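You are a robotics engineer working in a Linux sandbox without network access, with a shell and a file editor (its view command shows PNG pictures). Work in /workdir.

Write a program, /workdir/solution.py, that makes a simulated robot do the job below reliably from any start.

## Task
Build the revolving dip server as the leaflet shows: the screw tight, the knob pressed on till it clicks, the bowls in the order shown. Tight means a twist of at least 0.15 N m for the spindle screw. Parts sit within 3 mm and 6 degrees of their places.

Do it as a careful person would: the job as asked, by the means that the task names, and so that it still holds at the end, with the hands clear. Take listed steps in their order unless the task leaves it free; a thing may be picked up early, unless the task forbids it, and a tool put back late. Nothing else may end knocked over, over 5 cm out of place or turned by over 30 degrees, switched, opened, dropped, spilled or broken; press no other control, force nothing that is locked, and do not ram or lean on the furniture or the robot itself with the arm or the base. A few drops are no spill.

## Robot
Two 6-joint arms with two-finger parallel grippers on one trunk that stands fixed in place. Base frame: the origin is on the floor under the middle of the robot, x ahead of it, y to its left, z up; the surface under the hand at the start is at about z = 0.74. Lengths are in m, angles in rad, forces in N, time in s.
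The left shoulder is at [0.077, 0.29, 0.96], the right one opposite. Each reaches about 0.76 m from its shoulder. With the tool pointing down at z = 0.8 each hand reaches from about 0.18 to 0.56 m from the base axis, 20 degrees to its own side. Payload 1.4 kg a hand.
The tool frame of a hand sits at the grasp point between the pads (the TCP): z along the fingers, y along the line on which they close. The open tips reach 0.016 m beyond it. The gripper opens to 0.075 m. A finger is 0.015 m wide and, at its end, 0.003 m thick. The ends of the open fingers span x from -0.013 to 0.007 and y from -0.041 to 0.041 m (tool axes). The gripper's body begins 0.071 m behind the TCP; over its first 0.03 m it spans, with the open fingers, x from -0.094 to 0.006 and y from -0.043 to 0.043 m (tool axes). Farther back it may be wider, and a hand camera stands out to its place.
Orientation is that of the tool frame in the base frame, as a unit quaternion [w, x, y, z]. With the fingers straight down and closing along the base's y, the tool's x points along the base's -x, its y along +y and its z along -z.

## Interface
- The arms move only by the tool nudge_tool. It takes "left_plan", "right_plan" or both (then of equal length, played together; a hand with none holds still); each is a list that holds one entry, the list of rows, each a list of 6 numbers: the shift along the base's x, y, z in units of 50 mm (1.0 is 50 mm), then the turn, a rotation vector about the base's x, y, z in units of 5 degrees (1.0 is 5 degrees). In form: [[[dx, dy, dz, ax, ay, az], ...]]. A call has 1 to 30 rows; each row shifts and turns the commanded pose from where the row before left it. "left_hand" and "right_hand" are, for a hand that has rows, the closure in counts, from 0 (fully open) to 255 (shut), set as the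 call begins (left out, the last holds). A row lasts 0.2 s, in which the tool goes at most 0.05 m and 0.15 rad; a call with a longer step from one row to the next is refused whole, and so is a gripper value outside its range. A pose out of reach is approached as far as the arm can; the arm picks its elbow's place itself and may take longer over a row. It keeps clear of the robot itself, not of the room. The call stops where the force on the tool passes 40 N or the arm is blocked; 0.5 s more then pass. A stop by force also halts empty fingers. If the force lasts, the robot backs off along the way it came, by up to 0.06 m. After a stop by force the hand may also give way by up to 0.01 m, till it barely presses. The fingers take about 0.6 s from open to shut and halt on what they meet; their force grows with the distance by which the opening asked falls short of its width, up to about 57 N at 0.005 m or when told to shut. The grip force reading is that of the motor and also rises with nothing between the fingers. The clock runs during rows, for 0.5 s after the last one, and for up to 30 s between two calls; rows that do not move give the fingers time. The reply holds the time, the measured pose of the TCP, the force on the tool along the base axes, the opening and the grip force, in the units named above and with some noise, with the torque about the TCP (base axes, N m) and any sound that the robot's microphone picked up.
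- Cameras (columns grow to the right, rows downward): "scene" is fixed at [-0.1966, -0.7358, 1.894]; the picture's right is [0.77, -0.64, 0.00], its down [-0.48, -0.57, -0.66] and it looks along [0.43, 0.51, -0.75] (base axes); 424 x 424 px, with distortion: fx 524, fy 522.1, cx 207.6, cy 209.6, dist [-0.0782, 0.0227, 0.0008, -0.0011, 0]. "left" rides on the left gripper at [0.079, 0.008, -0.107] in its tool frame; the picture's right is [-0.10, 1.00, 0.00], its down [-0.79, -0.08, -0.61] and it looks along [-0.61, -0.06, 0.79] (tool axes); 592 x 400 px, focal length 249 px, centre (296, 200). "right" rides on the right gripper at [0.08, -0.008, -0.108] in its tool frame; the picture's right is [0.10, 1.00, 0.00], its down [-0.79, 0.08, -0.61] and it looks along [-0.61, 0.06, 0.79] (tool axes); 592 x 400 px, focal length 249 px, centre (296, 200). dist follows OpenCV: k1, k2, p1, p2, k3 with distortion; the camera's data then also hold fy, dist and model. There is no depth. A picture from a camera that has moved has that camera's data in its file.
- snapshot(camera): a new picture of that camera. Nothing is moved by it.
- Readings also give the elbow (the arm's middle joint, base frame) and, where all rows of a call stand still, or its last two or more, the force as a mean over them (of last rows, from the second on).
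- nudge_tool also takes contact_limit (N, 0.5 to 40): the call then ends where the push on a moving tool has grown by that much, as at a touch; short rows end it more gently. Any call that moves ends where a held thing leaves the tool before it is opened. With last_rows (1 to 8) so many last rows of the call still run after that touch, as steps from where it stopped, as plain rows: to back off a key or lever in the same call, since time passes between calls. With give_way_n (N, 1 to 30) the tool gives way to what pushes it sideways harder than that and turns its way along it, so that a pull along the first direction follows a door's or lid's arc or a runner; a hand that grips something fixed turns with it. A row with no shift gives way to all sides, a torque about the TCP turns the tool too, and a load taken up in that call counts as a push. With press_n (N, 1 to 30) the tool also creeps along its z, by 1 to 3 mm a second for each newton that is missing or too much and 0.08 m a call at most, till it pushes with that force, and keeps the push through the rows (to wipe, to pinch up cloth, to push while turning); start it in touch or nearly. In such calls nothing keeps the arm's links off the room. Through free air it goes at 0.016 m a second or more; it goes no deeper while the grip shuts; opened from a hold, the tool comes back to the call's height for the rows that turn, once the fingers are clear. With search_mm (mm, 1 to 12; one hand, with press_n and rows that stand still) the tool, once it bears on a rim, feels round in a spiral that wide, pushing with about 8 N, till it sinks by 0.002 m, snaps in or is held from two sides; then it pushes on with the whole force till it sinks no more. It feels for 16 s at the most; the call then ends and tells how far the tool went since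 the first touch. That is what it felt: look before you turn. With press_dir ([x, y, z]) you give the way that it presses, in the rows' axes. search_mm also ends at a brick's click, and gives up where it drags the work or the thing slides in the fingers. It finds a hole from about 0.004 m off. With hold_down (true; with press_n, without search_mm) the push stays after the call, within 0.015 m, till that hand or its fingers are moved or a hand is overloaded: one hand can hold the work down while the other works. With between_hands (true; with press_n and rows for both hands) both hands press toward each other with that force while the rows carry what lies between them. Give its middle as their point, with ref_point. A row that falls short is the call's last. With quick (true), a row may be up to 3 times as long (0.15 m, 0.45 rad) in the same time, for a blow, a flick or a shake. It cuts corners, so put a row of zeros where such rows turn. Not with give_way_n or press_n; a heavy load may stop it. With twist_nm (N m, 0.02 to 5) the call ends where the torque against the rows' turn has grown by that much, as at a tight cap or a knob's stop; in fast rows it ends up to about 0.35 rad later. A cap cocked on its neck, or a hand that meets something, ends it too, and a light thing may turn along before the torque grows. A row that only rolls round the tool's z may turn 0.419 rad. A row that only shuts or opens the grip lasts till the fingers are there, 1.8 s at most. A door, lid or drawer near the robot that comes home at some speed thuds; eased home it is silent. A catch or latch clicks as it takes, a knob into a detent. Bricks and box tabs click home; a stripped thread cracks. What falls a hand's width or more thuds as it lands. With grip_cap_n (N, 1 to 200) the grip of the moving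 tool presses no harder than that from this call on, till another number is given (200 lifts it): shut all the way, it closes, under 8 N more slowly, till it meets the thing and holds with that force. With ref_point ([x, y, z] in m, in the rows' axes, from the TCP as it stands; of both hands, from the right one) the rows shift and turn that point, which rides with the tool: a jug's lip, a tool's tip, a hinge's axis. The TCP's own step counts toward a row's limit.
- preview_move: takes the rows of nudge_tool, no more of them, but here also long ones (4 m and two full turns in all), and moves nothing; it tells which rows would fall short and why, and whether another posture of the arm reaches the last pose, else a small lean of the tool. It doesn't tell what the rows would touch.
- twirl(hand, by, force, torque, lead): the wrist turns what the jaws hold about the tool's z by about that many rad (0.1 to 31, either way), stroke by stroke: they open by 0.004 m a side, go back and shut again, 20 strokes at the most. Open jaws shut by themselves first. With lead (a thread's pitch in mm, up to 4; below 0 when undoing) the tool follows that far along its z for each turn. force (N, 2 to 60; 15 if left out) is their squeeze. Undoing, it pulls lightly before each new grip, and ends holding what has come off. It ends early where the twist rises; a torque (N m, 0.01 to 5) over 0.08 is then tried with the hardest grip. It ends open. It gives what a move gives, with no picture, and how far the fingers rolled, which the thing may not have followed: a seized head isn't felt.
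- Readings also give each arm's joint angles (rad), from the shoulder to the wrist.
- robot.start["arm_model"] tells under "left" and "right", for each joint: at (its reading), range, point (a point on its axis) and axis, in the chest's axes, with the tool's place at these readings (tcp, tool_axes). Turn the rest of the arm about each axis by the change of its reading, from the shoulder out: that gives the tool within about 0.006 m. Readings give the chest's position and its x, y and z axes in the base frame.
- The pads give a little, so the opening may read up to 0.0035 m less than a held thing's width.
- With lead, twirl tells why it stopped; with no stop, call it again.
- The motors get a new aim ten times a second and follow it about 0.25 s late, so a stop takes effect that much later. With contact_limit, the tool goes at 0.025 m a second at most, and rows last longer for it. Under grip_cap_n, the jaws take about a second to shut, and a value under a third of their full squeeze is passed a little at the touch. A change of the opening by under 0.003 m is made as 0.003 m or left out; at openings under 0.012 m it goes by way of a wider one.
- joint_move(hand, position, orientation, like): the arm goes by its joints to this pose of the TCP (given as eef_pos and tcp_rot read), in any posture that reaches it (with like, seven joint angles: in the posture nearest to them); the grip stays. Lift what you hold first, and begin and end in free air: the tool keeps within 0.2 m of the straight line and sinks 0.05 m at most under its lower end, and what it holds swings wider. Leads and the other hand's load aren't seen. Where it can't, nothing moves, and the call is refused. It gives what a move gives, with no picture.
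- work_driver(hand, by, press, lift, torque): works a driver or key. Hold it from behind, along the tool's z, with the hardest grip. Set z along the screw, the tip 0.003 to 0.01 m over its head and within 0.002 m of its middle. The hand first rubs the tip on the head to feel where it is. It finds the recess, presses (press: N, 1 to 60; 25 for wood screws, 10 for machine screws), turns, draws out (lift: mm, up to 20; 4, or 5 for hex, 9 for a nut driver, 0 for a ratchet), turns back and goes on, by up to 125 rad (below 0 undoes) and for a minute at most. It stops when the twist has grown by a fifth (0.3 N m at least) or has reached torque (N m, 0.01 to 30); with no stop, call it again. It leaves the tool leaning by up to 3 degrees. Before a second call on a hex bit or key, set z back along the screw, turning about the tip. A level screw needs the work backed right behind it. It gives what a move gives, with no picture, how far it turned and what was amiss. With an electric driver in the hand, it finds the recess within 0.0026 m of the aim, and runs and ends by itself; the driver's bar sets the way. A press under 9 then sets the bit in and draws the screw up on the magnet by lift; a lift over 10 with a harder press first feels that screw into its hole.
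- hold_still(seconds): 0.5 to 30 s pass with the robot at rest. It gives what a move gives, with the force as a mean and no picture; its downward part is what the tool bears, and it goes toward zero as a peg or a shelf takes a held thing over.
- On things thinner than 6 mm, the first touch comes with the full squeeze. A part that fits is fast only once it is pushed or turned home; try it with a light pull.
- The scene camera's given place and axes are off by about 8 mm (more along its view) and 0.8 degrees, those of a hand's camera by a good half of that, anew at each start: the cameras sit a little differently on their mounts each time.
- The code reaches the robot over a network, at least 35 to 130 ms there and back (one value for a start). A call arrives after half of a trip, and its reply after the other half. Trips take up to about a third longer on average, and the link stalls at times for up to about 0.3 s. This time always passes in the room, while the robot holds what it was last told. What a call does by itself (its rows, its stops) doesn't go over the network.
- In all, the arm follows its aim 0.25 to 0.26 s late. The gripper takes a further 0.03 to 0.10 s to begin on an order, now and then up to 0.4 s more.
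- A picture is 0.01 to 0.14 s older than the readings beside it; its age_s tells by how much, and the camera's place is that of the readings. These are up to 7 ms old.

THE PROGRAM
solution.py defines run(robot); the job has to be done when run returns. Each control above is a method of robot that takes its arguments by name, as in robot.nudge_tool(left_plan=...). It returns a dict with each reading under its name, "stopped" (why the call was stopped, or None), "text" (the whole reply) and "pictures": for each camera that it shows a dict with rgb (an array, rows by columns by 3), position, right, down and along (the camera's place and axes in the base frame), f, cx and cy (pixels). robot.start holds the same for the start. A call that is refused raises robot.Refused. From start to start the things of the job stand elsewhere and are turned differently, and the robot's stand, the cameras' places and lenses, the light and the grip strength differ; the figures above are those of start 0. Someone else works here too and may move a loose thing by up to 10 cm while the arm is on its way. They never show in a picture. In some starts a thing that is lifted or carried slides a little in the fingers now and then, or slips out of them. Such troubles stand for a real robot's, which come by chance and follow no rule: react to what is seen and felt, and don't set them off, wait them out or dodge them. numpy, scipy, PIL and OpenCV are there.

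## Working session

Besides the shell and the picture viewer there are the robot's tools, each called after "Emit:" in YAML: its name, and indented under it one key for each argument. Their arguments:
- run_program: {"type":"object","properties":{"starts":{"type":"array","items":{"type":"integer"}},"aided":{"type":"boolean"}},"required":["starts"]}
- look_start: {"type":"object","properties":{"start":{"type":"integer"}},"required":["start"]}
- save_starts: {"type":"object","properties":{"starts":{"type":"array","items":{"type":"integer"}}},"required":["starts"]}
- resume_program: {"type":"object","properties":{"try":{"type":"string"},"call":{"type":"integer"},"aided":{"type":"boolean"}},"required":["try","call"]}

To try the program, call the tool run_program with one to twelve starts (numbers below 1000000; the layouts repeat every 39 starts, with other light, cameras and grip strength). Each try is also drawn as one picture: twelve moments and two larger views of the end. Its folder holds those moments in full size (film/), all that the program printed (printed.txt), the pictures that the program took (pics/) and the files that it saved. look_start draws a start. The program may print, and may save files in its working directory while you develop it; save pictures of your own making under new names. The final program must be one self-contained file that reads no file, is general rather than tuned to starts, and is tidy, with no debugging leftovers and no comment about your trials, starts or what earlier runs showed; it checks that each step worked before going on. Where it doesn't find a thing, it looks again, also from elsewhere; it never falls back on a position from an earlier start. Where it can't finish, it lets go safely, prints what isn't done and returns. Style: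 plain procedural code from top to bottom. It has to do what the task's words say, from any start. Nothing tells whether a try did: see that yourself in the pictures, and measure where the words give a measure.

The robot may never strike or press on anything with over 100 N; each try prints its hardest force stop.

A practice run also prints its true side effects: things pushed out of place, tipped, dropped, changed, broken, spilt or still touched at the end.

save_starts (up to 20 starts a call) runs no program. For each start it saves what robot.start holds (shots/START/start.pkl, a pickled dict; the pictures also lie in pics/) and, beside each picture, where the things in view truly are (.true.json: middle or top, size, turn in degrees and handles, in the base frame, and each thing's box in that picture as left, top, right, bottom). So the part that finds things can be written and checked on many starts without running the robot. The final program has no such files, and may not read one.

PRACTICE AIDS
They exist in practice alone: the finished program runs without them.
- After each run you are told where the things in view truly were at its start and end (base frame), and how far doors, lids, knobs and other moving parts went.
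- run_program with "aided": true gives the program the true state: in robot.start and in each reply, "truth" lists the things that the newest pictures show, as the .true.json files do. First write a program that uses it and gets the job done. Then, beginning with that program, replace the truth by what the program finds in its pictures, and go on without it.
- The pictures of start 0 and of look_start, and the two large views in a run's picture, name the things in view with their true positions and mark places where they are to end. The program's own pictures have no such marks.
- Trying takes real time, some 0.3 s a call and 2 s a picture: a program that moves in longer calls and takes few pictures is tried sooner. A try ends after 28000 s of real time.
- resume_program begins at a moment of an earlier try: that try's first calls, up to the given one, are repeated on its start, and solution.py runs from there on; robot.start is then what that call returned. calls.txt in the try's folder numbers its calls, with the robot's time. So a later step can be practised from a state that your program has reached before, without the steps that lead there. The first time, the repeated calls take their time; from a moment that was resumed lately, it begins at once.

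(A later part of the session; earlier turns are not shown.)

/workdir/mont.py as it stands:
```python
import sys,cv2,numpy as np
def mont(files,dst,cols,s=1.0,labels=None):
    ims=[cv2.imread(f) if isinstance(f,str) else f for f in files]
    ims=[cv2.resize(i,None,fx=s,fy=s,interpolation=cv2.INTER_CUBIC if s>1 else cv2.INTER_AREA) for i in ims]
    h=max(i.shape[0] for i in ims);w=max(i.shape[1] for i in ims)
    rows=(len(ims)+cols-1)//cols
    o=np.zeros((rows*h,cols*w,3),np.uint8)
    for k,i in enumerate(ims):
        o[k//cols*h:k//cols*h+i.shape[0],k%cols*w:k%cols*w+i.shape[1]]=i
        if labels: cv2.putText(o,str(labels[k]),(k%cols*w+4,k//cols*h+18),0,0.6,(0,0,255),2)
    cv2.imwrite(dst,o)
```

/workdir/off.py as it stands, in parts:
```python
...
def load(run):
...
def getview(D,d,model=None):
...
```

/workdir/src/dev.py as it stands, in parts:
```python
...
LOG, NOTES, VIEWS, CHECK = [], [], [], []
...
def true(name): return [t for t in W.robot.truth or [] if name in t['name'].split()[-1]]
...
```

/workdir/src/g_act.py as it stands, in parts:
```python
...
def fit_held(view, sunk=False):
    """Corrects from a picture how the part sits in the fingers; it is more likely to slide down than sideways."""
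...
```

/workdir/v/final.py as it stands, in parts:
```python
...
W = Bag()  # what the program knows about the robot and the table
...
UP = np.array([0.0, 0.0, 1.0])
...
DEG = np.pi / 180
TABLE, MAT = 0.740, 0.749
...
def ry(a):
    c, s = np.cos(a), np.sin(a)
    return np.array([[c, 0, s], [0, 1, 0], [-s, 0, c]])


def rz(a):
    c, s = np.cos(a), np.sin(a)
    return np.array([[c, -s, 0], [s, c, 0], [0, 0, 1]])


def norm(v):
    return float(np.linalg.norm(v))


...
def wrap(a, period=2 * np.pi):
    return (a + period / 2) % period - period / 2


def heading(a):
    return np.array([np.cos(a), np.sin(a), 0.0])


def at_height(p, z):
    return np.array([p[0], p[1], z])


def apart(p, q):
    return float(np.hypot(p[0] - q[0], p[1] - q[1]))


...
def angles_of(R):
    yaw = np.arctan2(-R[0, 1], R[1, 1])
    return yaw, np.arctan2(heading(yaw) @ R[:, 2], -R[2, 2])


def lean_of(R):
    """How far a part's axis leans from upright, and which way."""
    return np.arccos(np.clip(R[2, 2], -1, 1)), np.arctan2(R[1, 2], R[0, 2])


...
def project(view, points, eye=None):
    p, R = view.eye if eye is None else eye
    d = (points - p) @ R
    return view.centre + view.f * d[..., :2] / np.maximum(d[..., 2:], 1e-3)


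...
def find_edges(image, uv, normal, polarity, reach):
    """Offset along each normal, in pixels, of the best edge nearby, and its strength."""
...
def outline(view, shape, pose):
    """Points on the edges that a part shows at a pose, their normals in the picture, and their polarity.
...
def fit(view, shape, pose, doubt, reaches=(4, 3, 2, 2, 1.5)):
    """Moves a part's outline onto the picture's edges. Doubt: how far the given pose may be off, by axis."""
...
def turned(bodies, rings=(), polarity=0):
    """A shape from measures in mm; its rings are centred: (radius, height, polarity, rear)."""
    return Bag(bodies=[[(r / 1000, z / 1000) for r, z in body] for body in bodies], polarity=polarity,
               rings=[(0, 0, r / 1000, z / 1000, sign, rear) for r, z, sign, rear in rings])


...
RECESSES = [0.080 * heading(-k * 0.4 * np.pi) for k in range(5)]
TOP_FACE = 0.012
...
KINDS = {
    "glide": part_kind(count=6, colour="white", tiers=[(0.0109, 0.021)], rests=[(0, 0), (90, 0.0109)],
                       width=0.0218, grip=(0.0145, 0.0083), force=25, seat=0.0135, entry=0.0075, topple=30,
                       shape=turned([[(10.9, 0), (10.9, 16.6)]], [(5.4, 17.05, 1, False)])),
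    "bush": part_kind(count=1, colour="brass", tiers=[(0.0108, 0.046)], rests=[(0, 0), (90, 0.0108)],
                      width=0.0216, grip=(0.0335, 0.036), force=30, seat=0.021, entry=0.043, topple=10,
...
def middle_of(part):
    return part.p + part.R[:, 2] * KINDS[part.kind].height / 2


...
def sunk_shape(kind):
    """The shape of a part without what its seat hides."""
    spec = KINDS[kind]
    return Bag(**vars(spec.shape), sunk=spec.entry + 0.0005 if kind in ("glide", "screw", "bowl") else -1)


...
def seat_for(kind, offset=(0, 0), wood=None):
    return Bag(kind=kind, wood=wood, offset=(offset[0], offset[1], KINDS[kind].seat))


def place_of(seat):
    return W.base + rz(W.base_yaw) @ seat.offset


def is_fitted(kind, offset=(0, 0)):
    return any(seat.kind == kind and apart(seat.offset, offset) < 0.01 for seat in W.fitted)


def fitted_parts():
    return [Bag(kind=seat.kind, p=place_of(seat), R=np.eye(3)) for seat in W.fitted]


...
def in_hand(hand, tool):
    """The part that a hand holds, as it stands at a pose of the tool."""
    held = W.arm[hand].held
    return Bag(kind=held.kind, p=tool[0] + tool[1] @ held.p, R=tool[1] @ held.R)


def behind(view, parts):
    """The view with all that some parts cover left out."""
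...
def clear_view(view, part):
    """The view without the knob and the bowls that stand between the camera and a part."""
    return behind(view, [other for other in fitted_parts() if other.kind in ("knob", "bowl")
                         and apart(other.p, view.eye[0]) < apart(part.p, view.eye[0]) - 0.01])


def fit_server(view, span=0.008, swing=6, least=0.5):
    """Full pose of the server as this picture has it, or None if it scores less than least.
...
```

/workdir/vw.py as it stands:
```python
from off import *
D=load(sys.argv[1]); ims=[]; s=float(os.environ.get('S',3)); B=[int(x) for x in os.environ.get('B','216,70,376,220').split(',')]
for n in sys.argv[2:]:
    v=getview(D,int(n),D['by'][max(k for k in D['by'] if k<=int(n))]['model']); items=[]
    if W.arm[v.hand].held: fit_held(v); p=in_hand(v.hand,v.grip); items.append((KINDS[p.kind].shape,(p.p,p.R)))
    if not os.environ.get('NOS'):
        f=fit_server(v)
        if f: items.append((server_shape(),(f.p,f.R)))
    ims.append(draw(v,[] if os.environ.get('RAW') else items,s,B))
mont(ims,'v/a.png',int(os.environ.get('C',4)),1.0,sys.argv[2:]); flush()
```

View /workdir/v/a.png

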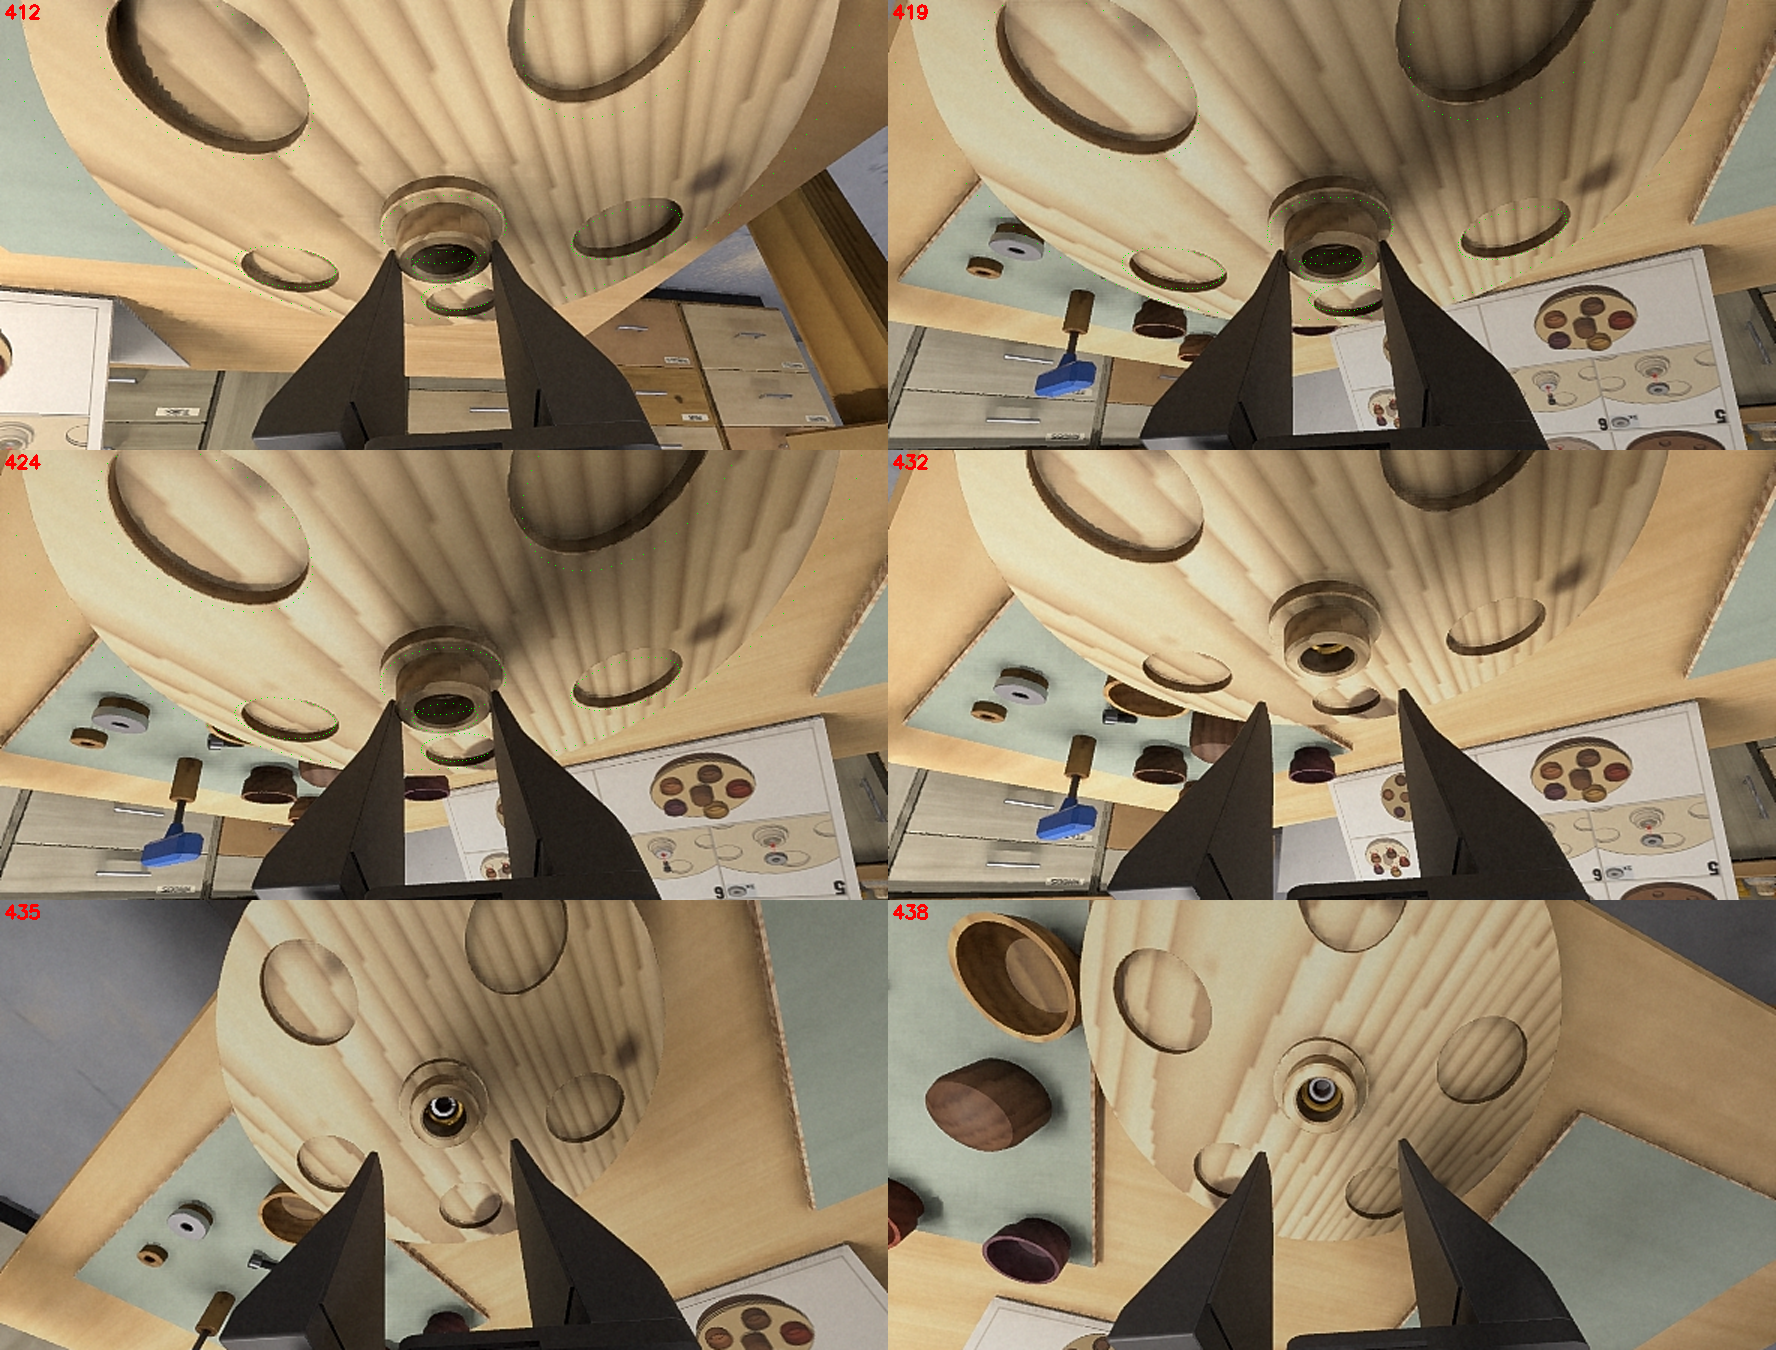

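```bash
cd /workdir
cat hv.py; python3 - <<'E'
from off import *
D=load('039_start76')
d=D['by'][959]; print(d['tag'], [ (t['name'],t) for t in d['truth'] if 'top' in t['name'] or 'cherry' in t['name']])
import collections
print(collections.Counter(v['tag'] for v in D['views']))
E
```

```text
# replays the held-part fits of runs and compares part-to-seat offsets with the truth
from off import *
import re
def replay(pat, verbose=False):
    rows=[]
    for run in sorted(glob.glob('/workdir/runs/'+pat)):
        if not os.path.exists(run+'/log.pkl'): continue
        D=load(os.path.basename(run)); N=open(run+'/notes.txt').read()
        low={int(n) for n in re.findall(r'\[(\d+)\] +lowered (?!left|right)',N)}
        held=None
        for d in D['views']:
            if not d.get('held'): held=None; continue
            v=getview(D,d['n'],d['model'])
            if held is None:
                held=W.arm[v.hand].held; held.first=(held.p,held.R); held.along=getattr(held,'along',KINDS[held.kind].grip[0]); held.pinch=getattr(held,'pinch',held.p+held.along*held.R[:,2])
            W.arm[v.hand].held=held
            if 'sight_seat' not in d['tag'] and 'bring' not in d['tag']: continue
            p0=held.p; fit_held(v,d['n'] in low); ok=held.p is not p0
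            if 'insert' not in d['tag']: continue
            s=fit_server(v); kind=held.kind
            b=true('base') or true('top')
            if not s or not b or not true(kind): continue
            part=in_hand(v.hand,v.grip); c=middle_of(part)
            t=min(true(kind),key=lambda t:norm(c-t['centre']))
            if abs(t['tilt']-lean_of(part.R)[0]/DEG)>8: continue
            e=(c-s.p)-s.R@rz(-np.arctan2(s.R[1,0],s.R[0,0]))@(np.array(t['centre'])-at_height(b[0]['centre'],TABLE))
            e=rz(angles_of(v.grip[1])[0]).T@e*1e3
            if norm(e)>12: continue
            rows.append((os.path.basename(run),d['n'],kind,d['n'] in low,ok,e,angles_of(v.grip[1])[1]/DEG))
    return rows
def report(rows):
    for kind in KINDS:
        for lo in (False,True):
            E=np.array([r[5] for r in rows if r[2]==kind and r[3]==lo])
            if len(E): print('%-7s %s n=%3d ok %.2f'%(kind,'low' if lo else 'hov',len(E),np.mean([r[4] for r in rows if r[2]==kind and r[3]==lo])),'mean',E.mean(0).round(1),'sd',E.std(0).round(1),'max',abs(E).max(0).round(1))
if __name__=='__main__':
    rows=replay(sys.argv[1]); report(rows); pickle.dump(rows,open('v/hv.pkl','wb'))
sight_seat/come_to_seat [('server top', {'name': 'server top', 'centre': [0.427, 0.048, 0.791], 'size': [0.23, 0.23, 0.032], 'yaw': -102.0, 'tilt': 0, 'foot_top_z': [0.775, 0.806]}), ('cherry dip bowl', {'name': 'cherry dip bowl', 'centre': [0.349, 0.064, 0.831], 'size': [0.054, 0.051, 0.03], 'yaw': 169.0, 'tilt': 0, 'foot_top_z': [0.816, 0.846]})]
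Counter({'sight_seat/insert': 49, 'overlook/look_about': 36, 'tighten/fasten': 19, 'take/bring': 18, 'bring/install': 18, 'sight_seat/come_to_seat': 16, 'leave_in_seat/bring': 15, 'overlook/calibrate_arm': 10, 'overlook/check_seats': 8, 'overlook/begin': 2, 'overlook/find_base': 2, 'overlook/find_server': 2, 'overlook/calibrate_and_survey': 1, 'draw_base_near/run': 1})
```

```bash
cd /workdir && S=7 B=230,120,360,225 C=2 NOS=1 python3 vw.py 039_start76 954 959 >/dev/null && cp v/a.png v/b.png;  S=7 B=230,100,360,225 C=2 NOS=1 python3 vw.py 039_start1043 991 1021 >/dev/null; python3 -c "
from mont import mont; import cv2
mont([cv2.imread('v/b.png'),cv2.imread('v/a.png')],'v/c.png',1,0.8,['',''])"
```

```text
(no output)
```

View /workdir/v/c.png

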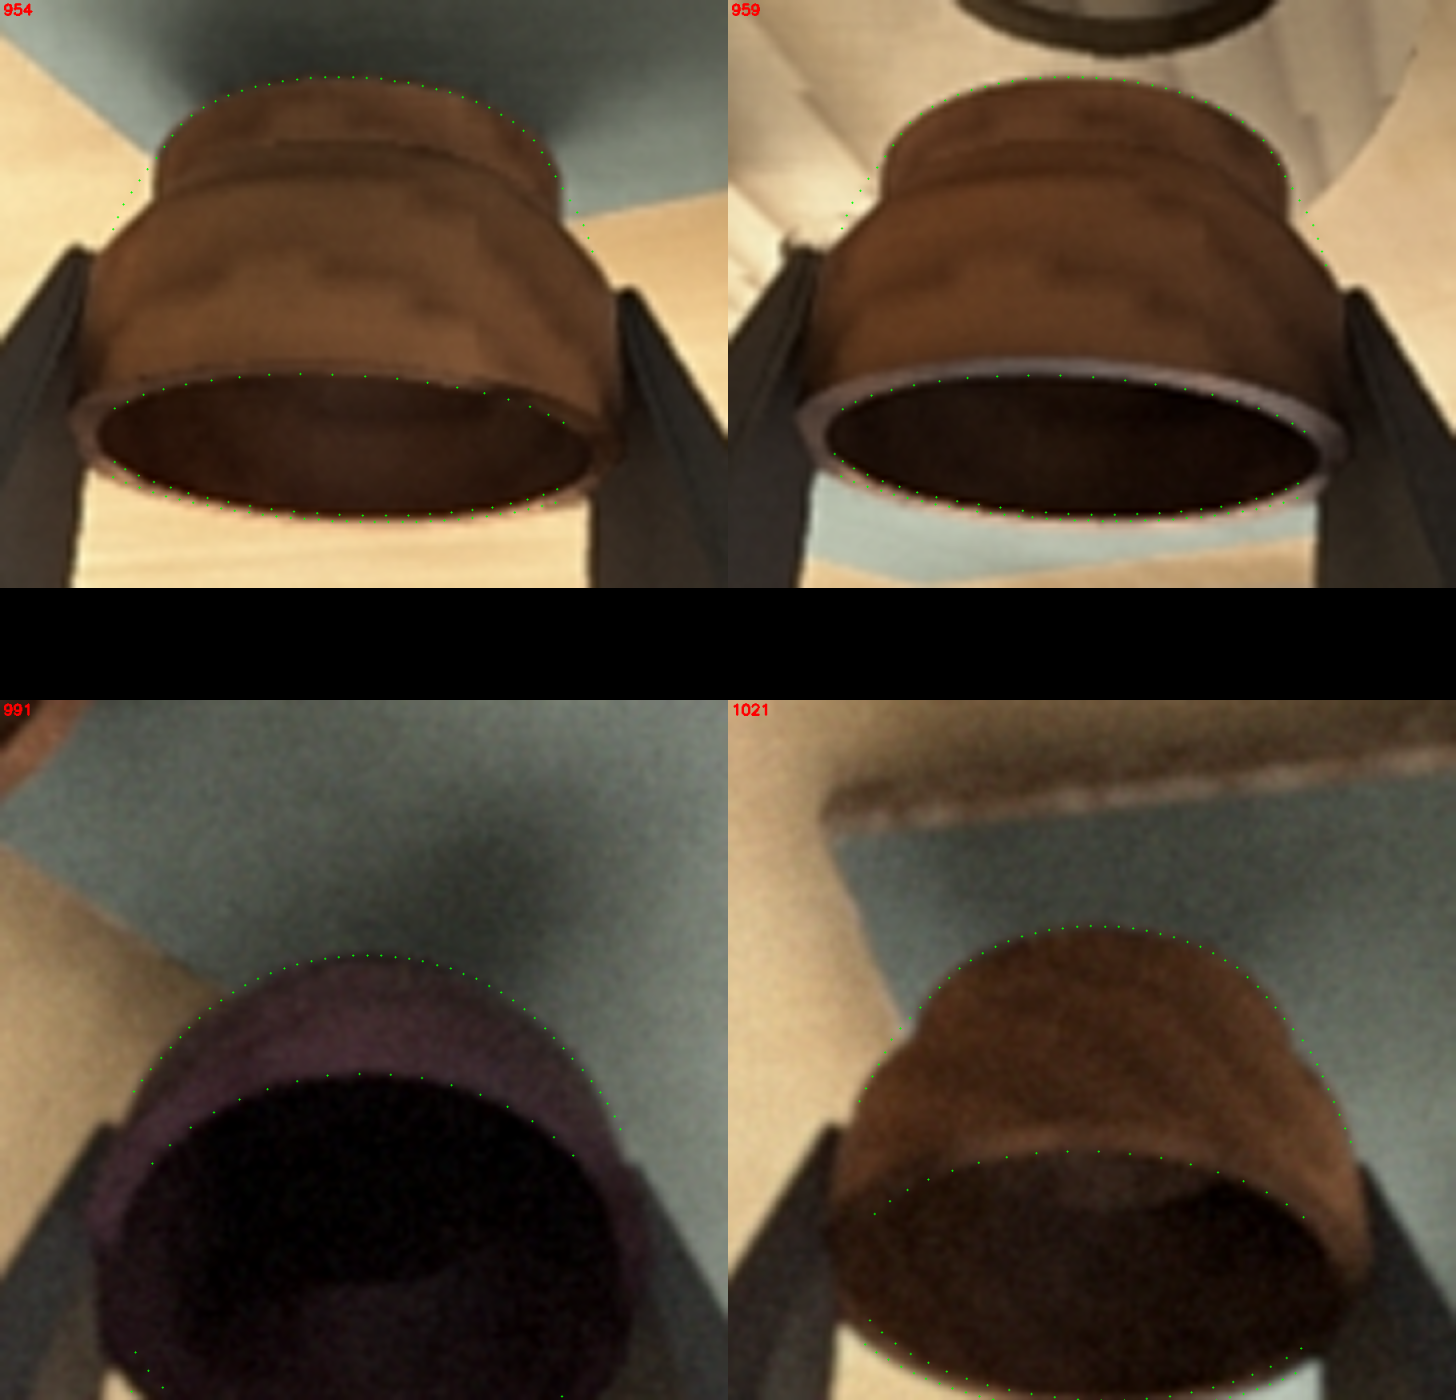

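```bash
cd /workdir && cat > bp.py <<'E'
# fits the bowl's profile on held views
from off import *
S=[]
for run in ['039_start76','039_start1043','039_start1048','039_start1052','039_start1055','030_start64','030_start70','034_start1024','034_start25']:
    D=load(run)
    for d in D['views']:
        if d.get('held') and d['held'].kind=='bowl' and d['tag'] in('sight_seat/come_to_seat',):
            v=getview(D,d['n'],d['model']); fit_held(v); p=in_hand(v.hand,v.grip)
            del v.soft, v.rgb; S.append((v,(p.p,p.R),angles_of(v.grip[1])[1]/DEG))
print(len(S),sorted(round(s[2]) for s in S))
def shape(x):
    return turned([[(x[0],x[1]),(x[2],11),(x[3],16),(x[4],22),(27,30)],[(x[0],0),(x[0],x[1])]],[(x[5],30,1,False)])
def ev(sh):
    r=[fit(v,sh,pose,[.0011,.0011,.0025,.02,.02,.02],(2,1.5,1.5)) for v,pose,_ in S]
    res=[]
    for (v,_,_),f in zip(S,r):
        P,n,pol=outline(v,sh,(f.p,f.R)); o,s=find_edges(v.image,project(v,P),n,pol,1.5); res.append(np.mean(np.minimum(abs(o),.8)**2*1.0))
    return np.mean(res),np.mean([f.score for f in r]),np.mean([f.count for f in r])
print('old',ev(KINDS['bowl'].shape))
x=np.array([19.8,7,23.5,25.8,26.8,23.9]); best=ev(shape(x)); print(best)
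for step in (.8,.4,.2,.1):
    for it in range(2):
        for i in range(6):
            for s in (step,-step):
                y=x.copy(); y[i]+=s*(1.5 if i==1 else 1); e=ev(shape(y))
                if e[0]<best[0]: x,best=y,e; break
    print(step,x,best)
E
time python3 bp.py
```

```text
46 [1, 1, 5, 9, 10, 10, 16, 20, 20, 20, 21, 21, 21, 21, 24, 25, 25, 27, 28, 28, 28, 29, 29, 30, 30, 30, 31, 34, 34, 34, 35, 35, 35, 35, 35, 35, 36, 38, 39, 39, 39, 39, 40, 40, 45, 45]
old (np.float64(0.20154208830728976), np.float64(0.7748838972874256), np.float64(95.82608695652173))
(np.float64(0.2187851148713576), np.float64(0.7535466832497256), np.float64(91.56521739130434))
0.8 [20.6  7.  24.3 26.6 26.8 23.9] (np.float64(0.18176894084192274), np.float64(0.8259811563343665), np.float64(101.6086956521739))
0.4 [20.6  7.6 24.7 26.6 26.4 23.9] (np.float64(0.1800543907161528), np.float64(0.82345443991392), np.float64(101.21739130434783))
0.2 [20.8  7.6 24.7 26.8 26.4 24.1] (np.float64(0.175439889502743), np.float64(0.8360525369459835), np.float64(102.41304347826087))
0.1 [21.    7.75 24.7  26.9  26.4  24.1 ] (np.float64(0.17139394512232697), np.float64(0.8407127319072845), np.float64(103.3695652173913))
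real	0m19.589s
user	0m19.421s
sys	0m0.308s
```

```bash
cd /workdir && cat > bv.py <<'E'
# bowls: error of the believed bowl-to-recess offset, for several ways of finding the recess
from off import *
import re
OLD=KINDS['bowl'].shape
def shp(x): return turned([[(x[0],x[1]),(x[2],11),(x[3],16),(x[4],22),(27,30)],[(x[0],0),(x[0],x[1])]],[(x[5],30,1,False)])
SH=dict(old=OLD,new=shp([20.6,7.5,24.4,26.5,26.7,23.9]))
def recess_fit(view,server,offset):
    ring=Bag(bodies=[],rings=[(0,0,0.0216,0,0,False)],polarity=0)
    ring.rings=[(0,0,0.0216,TOP_FACE-.0003,0,False)]
    p=server.p+server.R@(np.r_[offset[:2],KINDS['top'].seat])
    hv=behind(view,[in_hand(view.hand,view.grip)]+[o for o in fitted_parts() if o.kind in('knob','bowl')])
    f=fit(hv,ring,(p,server.R),[.002,.002,.0005,.003,.003,.001],(3,2,1.5))
    return f.p+(offset[2]-KINDS['top'].seat)*UP,f.score,f.count
rows=[]
for run in sorted(r for a in sys.argv[1:] for r in glob.glob('/workdir/runs/'+a)):
    if not os.path.exists(run+'/log.pkl'): continue
    D=load(os.path.basename(run)); N=open(run+'/notes.txt').read()
    low={int(n) for n in re.findall(r'\[(\d+)\] +lowered (?!left|right)',N)}
    for name,sh in SH.items():
        KINDS['bowl'].shape=sh; held=None
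        for d in D['views']:
            if not d.get('held') or d['held'].kind!='bowl': held=None; continue
            if 'sight_seat' not in d['tag'] and 'bring' not in d['tag']: continue
            v=getview(D,d['n'],d['model'])
            if held is None: held=W.arm[v.hand].held; high=None; held.felt=getattr(held,'felt',0)
            W.arm[v.hand].held=held; NOTES.clear(); fit_held(v,d['n'] in low)
            if 'bring' in d['tag'] and 'sight' not in d['tag']: continue
            k=[i for i in range(5) if not is_fitted('bowl',RECESSES[i])][0]; seat=seat_for('bowl',RECESSES[k])
            s=fit_server(v); top=true('top')
            part=in_hand(v.hand,v.grip); c=middle_of(part)
            own=s and s.p+s.R@seat.offset; rf=s and recess_fit(v,s,np.array(seat.offset))
            if 'come_to' in d['tag']: high=own,rf
            if not top or not true('bowl') or not high or high[0] is None: continue
            t=min(true('bowl'),key=lambda t:norm(c-t['centre']))
            if norm(c-t['centre'])>.025 or t['tilt']>3: continue
            top=top[0]
            rows.append(dict(run=os.path.basename(run),n=d['n'],shape=name,k=k,stage='high' if 'come_to' in d['tag'] else 'low' if d['n'] in low else 'hov',
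                c=c,tc=np.array(t['centre']),top=np.array(top['centre']),tyaw=top['yaw'],byaw=W.base_yaw,own=own,rf=rf,high=high,yaw=angles_of(v.grip[1])[0],tilt=angles_of(v.grip[1])[1]/DEG,
                score=s and s.score,base=W.base))
pickle.dump(rows,open('v/bv.pkl','wb')); print(len(rows))
E
time python3 bv.py '029*' '030*' '034*' '039*'
cat > bv2.py <<'E'
from off import *
R=pickle.load(open('v/bv.pkl','rb'))
# phase of the recesses against the truth's yaw
ph=np.array([wrap(r['byaw']-r['tyaw']*DEG,72*DEG) for r in R if r['stage']=='high'])/DEG; print('phase',np.percentile(ph,[5,25,50,75,95]))
P=np.median(ph)*DEG
def err(r,goal):
    if goal is None: return None
    a=r['byaw']-r['k']*72*DEG; a=a+wrap(r['tyaw']*DEG+P-a,72*DEG)
    tr=at_height(r['top']+.08*heading(a),TABLE+KINDS['bowl'].seat)
    return rz(r['yaw']).T@((r['c']-goal)-(r['tc']-tr))*1e3
W_={'own':lambda r:r['own'],'own ring':lambda r:r['rf'] and r['rf'][0],'high':lambda r:r['high'][0],'high ring':lambda r:r['high'][1][0]}
for sh in sorted({r['shape'] for r in R}):
  for st in('high','hov','low'):
    for w,f in W_.items():
        if st=='high' and 'own' in w: continue
        E=[err(r,f(r)) for r in R if r['shape']==sh and r['stage']==st]; n=len(E); E=np.array([e for e in E if e is not None and norm(e)<15])
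        l=np.hypot(*(E-E.mean(0))[:,:2].T)
        print(sh,'%-4s %-9s %d/%d'%(st,w,len(E),n),'mean',E.mean(0).round(1),'sd',E.std(0).round(2),'lat 50/90/99/max',np.percentile(l,[50,90,99,100]).round(1))
E
python3 bv2.py
```

```text
1016
phase [-18.4551 -18.1094 -17.7825 -17.4579 -17.2255]
new high high      131/131 mean [0.9 0.  0. ] sd [1.   0.64 0.61] lat 50/90/99/max [0.9 1.8 3.  3.8]
new high high ring 131/131 mean [ 0.8  0.1 -0. ] sd [0.86 0.62 0.57] lat 50/90/99/max [0.8 1.6 2.5 2.7]
new hov  own       228/236 mean [ 0.8 -0.3  0. ] sd [1.47 1.1  0.83] lat 50/90/99/max [1.2 2.9 6.1 7.9]
new hov  own ring  228/236 mean [ 0.7 -0.3 -0. ] sd [1.41 1.04 0.83] lat 50/90/99/max [1.1 2.7 5.9 8.1]
new hov  high      236/236 mean [0.6 0.1 0.2] sd [1.19 0.8  0.73] lat 50/90/99/max [1.  2.4 3.5 4.8]
new hov  high ring 236/236 mean [0.5 0.1 0.1] sd [1.2  0.78 0.69] lat 50/90/99/max [0.9 2.4 3.6 5.6]
new low  own       129/141 mean [ 0.6 -0.8  0.1] sd [1.48 1.52 0.68] lat 50/90/99/max [1.3 3.6 6.6 7.1]
new low  own ring  129/141 mean [ 0.6 -0.8  0.1] sd [1.49 1.52 0.68] lat 50/90/99/max [1.2 3.7 6.7 7.1]
new low  high      141/141 mean [ 0.7  0.  -0.1] sd [1.15 0.9  0.5 ] lat 50/90/99/max [1.1 2.3 3.7 4.4]
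new low  high ring 141/141 mean [ 0.7  0.1 -0.1] sd [1.14 0.9  0.49] lat 50/90/99/max [1.1 2.2 3.7 4.5]
old high high      131/131 mean [-0.4  0.   0.6] sd [0.88 0.61 0.67] lat 50/90/99/max [0.8 1.7 2.6 2.6]
old high high ring 131/131 mean [-0.5  0.   0.6] sd [0.79 0.6  0.65] lat 50/90/99/max [0.8 1.6 2.2 2.3]
old hov  own       233/236 mean [-0.3 -0.2  0.6] sd [1.3  0.85 0.88] lat 50/90/99/max [1.2 2.3 4.  6.1]
old hov  own ring  233/236 mean [-0.4 -0.2  0.5] sd [1.24 0.84 0.89] lat 50/90/99/max [1.1 2.3 3.6 6.2]
old hov  high      236/236 mean [-0.5  0.1  0.7] sd [1.17 0.78 0.76] lat 50/90/99/max [1.  2.3 3.6 4.5]
old hov  high ring 236/236 mean [-0.6  0.1  0.6] sd [1.22 0.76 0.76] lat 50/90/99/max [0.9 2.2 4.  5.1]
old low  own       133/141 mean [ 0.7 -0.5  0.1] sd [1.5  1.23 0.77] lat 50/90/99/max [1.1 2.7 6.4 9.2]
old low  own ring  133/141 mean [ 0.7 -0.5  0.1] sd [1.51 1.24 0.77] lat 50/90/99/max [1.1 2.8 6.5 9.3]
old low  high      141/141 mean [ 0.7  0.  -0.1] sd [1.23 0.94 0.51] lat 50/90/99/max [1.2 2.4 4.  4.7]
old low  high ring 141/141 mean [ 0.6  0.1 -0.1] sd [1.26 0.94 0.5 ] lat 50/90/99/max [1.1 2.3 4.4 4.7]
real	2m1.923s
user	2m0.913s
sys	0m1.620s
```

```bash
cd /workdir && cat > sb.py <<'E'
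# bowls: fits in the 'sits' views against the truth
from off import *
rows=[]
def fit_bowl(view,p,R,mode):
    sh=sunk_shape('bowl')
    if mode=='old': return fit(view,sh,(p,R),[.001,.001,.002,.03,.03,.03],(3,2,1.5))
    if mode=='loose': return fit(view,sh,(p,R),[.002,.002,.002,.15,.15,.03],(4,3,2,1.5))
    F=[fit(view,sh,(p,R),[.001,.001,.002,.03,.03,.03],(3,2,1.5))]
    T=[fit(view,sh,(p+.0034*UP-.0025*heading(a),rz(a)@ry(10*DEG)@rz(-a)@R),[.001,.001,.002,.03,.03,.03],(3,2,1.5)) for a in np.arange(8)*45*DEG]
    t=max(T,key=lambda f:f.score); F[0].alt=t.score; F[0].alt_tilt=np.degrees(np.arccos(min(1,t.R[:,2]@R[:,2]))); return F[0]
for run in sorted(r for a in sys.argv[1:] for r in glob.glob('/workdir/runs/'+a)):
    if not os.path.exists(run+'/log.pkl'): continue
    D=load(os.path.basename(run))
    for d in D['views']:
        if d['tag'] not in('leave_in_seat/bring','overlook/check_seats'): continue
        seats=[s for s in d['fitted'] if s.kind=='bowl']
        if not seats: continue
        v0=getview(D,d['n'],d['model'])
        for seat in seats[-1:] if 'leave' in d['tag'] else seats:
            part=Bag(kind='bowl',p=place_of(seat),R=np.eye(3))
            server=fit_server(behind(v0,[part])) or fit_server(behind(v0,[part]),.02,15)
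            if not server or not true('bowl') or not (true('top')): continue
            p,v=server.p+server.R@seat.offset,clear_view(v0,part)
            t=min(true('bowl'),key=lambda t:apart(np.array(t['centre'])-true('top')[0]['centre'],p-server.p))
            if apart(np.array(t['centre'])-true('top')[0]['centre'],p-server.p)>.015: continue
            r=dict(run=os.path.basename(run)[1:],n=d['n'],close='leave' in d['tag'],tt=t['tilt'],pts=len(outline(v,sunk_shape('bowl'),(p,server.R))[0]))
            for m in('loose','multi'):
                f=fit_bowl(v,p,server.R,m); r[m]=(f.score,f.count,np.degrees(np.arccos(min(1,f.R[:,2]@server.R[:,2]))),(f.p-p)[2]*1e3,apart(f.p,p)*1e3,getattr(f,'alt',0),getattr(f,'alt_tilt',0))
            rows.append(r)
        NOTES.clear()
pickle.dump(rows,open('v/sb.pkl','wb'))
E
time python3 sb.py '029*' '030*' '034*' '037*' '038*' '039*'
cat > sb2.py <<'E'
import pickle,numpy as np
R=pickle.load(open('v/sb.pkl','rb'))
f=lambda t:'%.2f %3d tilt %4.1f z %4.1f lat %.1f'%t[:5]
print('askew')
for r in R:
    if r['tt']>2: print(r['run'],r['n'],'close' if r['close'] else '     ',r['tt'],r['pts'],'|',f(r['multi']),'alt %.2f %.0f'%r['multi'][5:],'|',f(r['loose']))
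for c in(True,False):
  for lo,hi in((0,70),(70,100),(100,999)):
    G=[r for r in R if r['tt']<=2 and r['close']==c and lo<=r['pts']<hi]
    if not G: continue
    for m in('multi','loose'):
        A=np.array([r[m] for r in G]); q=lambda a,p:np.percentile(a,p).round(2)
        print('close' if c else 'above',lo,len(G),m,'score',q(A[:,0],[0,2,10,50]),'tilt',q(A[:,2],[50,90,98,100]),'z',q(A[:,3],[0,2,98,100]),'lat',q(A[:,4],[90,100]))
E
python3 sb2.py
```

```text
askew
29_start51 840 close 6 141 | 0.93 142 tilt  5.6 z  3.0 lat 0.8 alt 0.95 6 | 0.92 145 tilt  5.9 z  2.8 lat 0.9
29_start51 843       6 151 | 0.97 140 tilt  4.2 z  1.8 lat 0.2 alt 0.99 7 | 0.97 140 tilt  5.9 z  1.6 lat 0.8
34_start1010 1039 close 10 137 | 0.93 129 tilt  8.5 z  2.6 lat 3.2 alt 0.94 10 | 0.93 132 tilt  9.7 z  2.6 lat 4.0
34_start1010 1042       10 108 | 0.85  94 tilt  6.5 z  3.0 lat 2.2 alt 0.87 9 | 0.86  94 tilt  9.0 z  1.6 lat 4.5
34_start1010 1045       10 65 | 0.76  52 tilt  4.5 z  3.3 lat 0.9 alt 0.97 9 | 0.97  72 tilt  8.9 z  2.6 lat 3.3
34_start1010 1048       10 108 | 0.84  92 tilt  6.7 z  2.8 lat 2.1 alt 0.90 9 | 0.90  99 tilt  9.0 z  1.7 lat 4.2
34_start1010 1051       10 62 | 0.82  50 tilt  3.9 z  3.6 lat 0.9 alt 0.97 10 | 1.00  70 tilt  9.2 z  2.4 lat 3.4
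37_start1010 1055       10 135 | 0.83 110 tilt  7.5 z  2.4 lat 2.3 alt 0.95 10 | 0.92 119 tilt 10.0 z  2.6 lat 3.2
37_start1010 1058       10 77 | 0.88  67 tilt  5.0 z  3.6 lat 1.5 alt 0.96 8 | 0.97  74 tilt  7.8 z  3.2 lat 3.2
37_start1010 1061       10 114 | 0.94 109 tilt  4.0 z  1.3 lat 1.0 alt 1.00 9 | 1.00 118 tilt  8.8 z  1.9 lat 2.6
37_start1010 1154       10 135 | 0.86 114 tilt  7.9 z  2.6 lat 2.3 alt 0.96 10 | 0.95 124 tilt  9.5 z  3.1 lat 3.0
37_start1010 1160       10 104 | 0.96 101 tilt  3.8 z  1.5 lat 0.8 alt 1.00 9 | 1.00 108 tilt  9.1 z  1.9 lat 2.4
37_start1010 1265       9 104 | 0.87  92 tilt  5.9 z  2.3 lat 1.8 alt 0.91 8 | 0.90  95 tilt  8.1 z  1.1 lat 3.8
37_start1010 1268       9 70 | 0.91  71 tilt  4.5 z  2.8 lat 1.0 alt 1.00 8 | 0.99  86 tilt  7.7 z  2.2 lat 2.6
37_start1010 1271       9 118 | 0.86  99 tilt  6.9 z  2.7 lat 1.9 alt 0.92 9 | 0.92 104 tilt  8.9 z  2.4 lat 2.8
38_start1010 1055       10 135 | 0.86 114 tilt  7.5 z  2.5 lat 2.2 alt 0.95 10 | 0.92 119 tilt  9.9 z  2.7 lat 3.1
38_start1010 1058       10 78 | 0.88  68 tilt  5.6 z  2.7 lat 1.8 alt 0.94 9 | 0.96  76 tilt  8.8 z  2.3 lat 3.7
38_start1010 1061       10 114 | 0.94 109 tilt  4.0 z  1.4 lat 1.0 alt 1.00 9 | 0.99 117 tilt  8.9 z  2.0 lat 2.7
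39_start1043 1088 close 12 113 | 0.30  34 tilt  3.2 z  0.2 lat 1.6 alt 0.82 13 | 0.41  46 tilt  5.6 z  1.8 lat 4.5
39_start1043 1091       12 101 | 0.39  40 tilt  1.0 z  3.4 lat 1.9 alt 0.73 12 | 0.37  37 tilt  7.0 z  2.4 lat 4.1
39_start1043 1094       12 92 | 0.43  39 tilt  2.2 z  1.4 lat 1.7 alt 0.81 12 | 0.82  72 tilt 11.6 z  1.9 lat 4.9
39_start1043 1097       12 122 | 0.39  47 tilt  1.8 z  0.3 lat 1.0 alt 0.73 12 | 0.39  47 tilt  3.4 z  0.3 lat 1.5
39_start1043 1189 close 10 163 | 0.77 125 tilt  6.6 z  2.6 lat 2.0 alt 0.95 10 | 0.95 141 tilt  9.9 z  3.2 lat 2.9
39_start1043 1192       10 153 | 0.77 118 tilt  4.2 z  1.9 lat 1.2 alt 0.98 10 | 0.98 138 tilt  9.8 z  3.2 lat 3.0
39_start1043 1195       10 65 | 0.66  41 tilt  1.7 z  0.9 lat 1.0 alt 0.95 10 | 0.97  56 tilt  9.4 z  1.8 lat 1.6
39_start1043 1198       10 153 | 0.71 109 tilt  3.2 z  1.6 lat 1.1 alt 0.95 10 | 0.95 134 tilt  9.9 z  3.0 lat 3.2
39_start1043 1201       10 64 | 0.66  40 tilt  1.7 z  1.0 lat 0.9 alt 0.95 10 | 0.98  55 tilt  9.6 z  1.5 lat 1.5
39_start76 996 close 13 135 | 0.37  49 tilt  4.7 z -0.4 lat 1.7 alt 0.83 14 | 0.47  61 tilt  9.4 z  0.8 lat 2.5
39_start76 999       13 163 | 0.59  92 tilt  7.1 z -4.0 lat 2.9 alt 0.45 6 | 0.64  94 tilt 10.1 z -2.7 lat 4.3
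39_start76 1002       13 96 | 0.34  32 tilt  2.6 z  3.4 lat 2.9 alt 0.52 8 | 0.64  61 tilt 11.3 z  2.7 lat 7.0
39_start76 1005       13 61 | 0.80  45 tilt  1.2 z  1.0 lat 2.1 alt 0.67 10 | 0.93  53 tilt  4.4 z  1.6 lat 4.4
39_start76 1044       13 161 | 0.58  92 tilt  4.6 z -3.9 lat 2.3 alt 0.51 10 | 0.51  73 tilt 14.2 z  1.4 lat 7.8
39_start76 1047       13 97 | 0.40  38 tilt  2.1 z  3.0 lat 2.8 alt 0.49 9 | 0.68  65 tilt 11.4 z  2.6 lat 7.0
39_start76 1050       13 61 | 0.84  47 tilt  0.9 z  1.2 lat 1.8 alt 0.75 9 | 0.91  51 tilt  4.7 z  1.6 lat 3.8
close 70 2 multi score [0.62 0.63 0.63 0.67] tilt [1.01 1.57 1.68 1.7 ] z [-0.69 -0.69 -0.68 -0.68] lat [0.49 0.5 ]
close 70 2 loose score [0.68 0.68 0.68 0.7 ] tilt [1.33 2.04 2.18 2.22] z [-0.86 -0.86 -0.66 -0.66] lat [0.83 0.86]
close 100 126 multi score [0.7  0.71 0.76 0.87] tilt [0.33 0.78 1.34 2.31] z [-2.   -1.42  1.38  1.52] lat [1.49 2.85]
close 100 126 loose score [0.69 0.7  0.74 0.86] tilt [0.36 0.89 1.42 2.52] z [-2.12 -1.54  1.32  1.46] lat [1.69 3.26]
above 0 51 multi score [0.64 0.66 0.72 0.85] tilt [0.55 1.39 1.99 2.25] z [-2.51 -1.23  3.3   3.58] lat [0.93 1.27]
above 0 51 loose score [0.62 0.65 0.7  0.88] tilt [0.75 2.4  2.58 3.21] z [-2.76 -1.55  2.71  2.93] lat [1.5 2.2]
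above 70 43 multi score [0.5  0.65 0.71 0.91] tilt [0.43 1.04 1.83 2.31] z [-5.34 -1.98  3.04  3.71] lat [1.08 2.43]
above 70 43 loose score [0.64 0.68 0.75 0.93] tilt [0.53 2.67 4.09 7.93] z [-3.43 -1.82  2.06  2.3 ] lat [1.84 5.02]
above 100 140 multi score [0.36 0.66 0.83 0.92] tilt [0.49 1.17 1.73 3.17] z [-2.88 -2.19  1.15  2.19] lat [1.12 1.62]
above 100 140 loose score [0.38 0.47 0.55 0.91] tilt [0.62 3.17 6.23 6.94] z [-6.18 -4.34  1.17  2.21] lat [1.37 3.89]
real	0m58.396s
user	0m58.231s
sys	0m0.144s
```

```bash
cd /workdir && cat > sb3.py <<'E'
import pickle,numpy as np,collections
R=pickle.load(open('v/sb.pkl','rb'))
def ok(r):
    f=max(r['multi'],r['loose'],key=lambda t:t[0]); return f[0]>.5 and f[2]<3 and f[4]<3 and abs(f[3])<4
print('false accepts',[(r['run'],r['n']) for r in R if r['tt']>2 and ok(r)])
print('false rejects',[(r['run'],r['n'],r['close'],r['pts'],np.round(max(r['multi'],r['loose'],key=lambda t:t[0])[:5],1).tolist()) for r in R if r['tt']<=2 and not ok(r)],len(R))
E
python3 sb3.py
cat > hv5.py <<'E'
# replays held fits; compares tilt with truth
from off import *
import re,time
rows=[]
for run in sorted(r for a in sys.argv[2:] for r in glob.glob('/workdir/runs/'+a)):
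    if not os.path.exists(run+'/log.pkl'): continue
    D=load(os.path.basename(run)); N=open(run+'/notes.txt').read()
    low={int(n) for n in re.findall(r'\[(\d+)\] +lowered (?!left|right)',N)}; held=None
    for d in D['views']:
        if not d.get('held'): held=None; continue
        if 'sight_seat' not in d['tag'] and d['tag']!='bring/install': continue
        v=getview(D,d['n'],d['model'])
        if held is None: held=W.arm[v.hand].held
        W.arm[v.hand].held=held; NOTES.clear(); t0=time.time(); fit_held(v,d['n'] in low); dt=time.time()-t0
        sc=float(NOTES[-1].split()[2]); kind=held.kind; part=in_hand(v.hand,v.grip); c=middle_of(part)
        if not true(kind): continue
        t=min(true(kind),key=lambda t:norm(c-t['centre']))
        if norm(c-t['centre'])>.025: continue
        rows.append((os.path.basename(run)[1:],d['n'],kind,sc,t['tilt'],lean_of(part.R)[0]/DEG,dt,part.p))
pickle.dump(rows,open('v/%s.pkl'%sys.argv[1],'wb'))
for kind in KINDS:
    A=np.array([r[3:7] for r in rows if r[2]==kind]); e=abs(A[:,1]-A[:,2]); e=np.minimum(e,abs(180-A[:,1]-A[:,2]))
    print(kind,len(A),'score',np.percentile(A[:,0],[0,5,50]).round(2),'tilt err 50/90/98/max',np.percentile(e,[50,90,98,100]).round(1),'>3:',(e>3).sum(),'t %.2f'%A[:,3].mean())
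E
time python3 hv5.py h_old '026*' '034*' '039*'
```

```text
false accepts []
false rejects [('34_start1010', 1045, False, 73, [1.0, 69.0, 3.4, 0.9, 1.0]), ('37_start1010', 1058, False, 91, [0.6, 61.0, 7.9, -3.4, 5.0]), ('37_start1010', 1268, False, 58, [1.0, 58.0, 3.2, 0.6, 0.9]), ('39_start76', 999, False, 138, [0.5, 73.0, 3.2, -0.7, 1.5]), ('39_start76', 999, False, 102, [0.4, 40.0, 6.2, -0.5, 2.8]), ('39_start76', 1041, True, 143, [0.9, 128.0, 0.3, -1.3, 3.3])] 396
glide 545 score [0.32 0.63 0.83] tilt err 50/90/98/max [ 0.5  0.9  2.5 79.8] >3: 6 t 0.01
bush 90 score [0.66 0.76 0.88] tilt err 50/90/98/max [0.8 2.2 3.  3.6] >3: 2 t 0.01
top 60 score [0.25 0.35 0.8 ] tilt err 50/90/98/max [0.4 2.7 3.8 4.8] >3: 4 t 0.04
washer 97 score [0.61 0.65 0.78] tilt err 50/90/98/max [0.6 1.8 2.2 2.9] >3: 0 t 0.01
screw 125 score [0.   0.   0.83] tilt err 50/90/98/max [0.7 1.8 3.9 8.8] >3: 5 t 0.01
knob 32 score [0.67 0.73 0.85] tilt err 50/90/98/max [0.7 1.8 2.4 3. ] >3: 0 t 0.01
bowl 446 score [0.35 0.59 0.76] tilt err 50/90/98/max [ 0.6  1.   1.6 11.9] >3: 6 t 0.02
real	0m39.748s
user	0m38.022s
sys	0m0.953s
```

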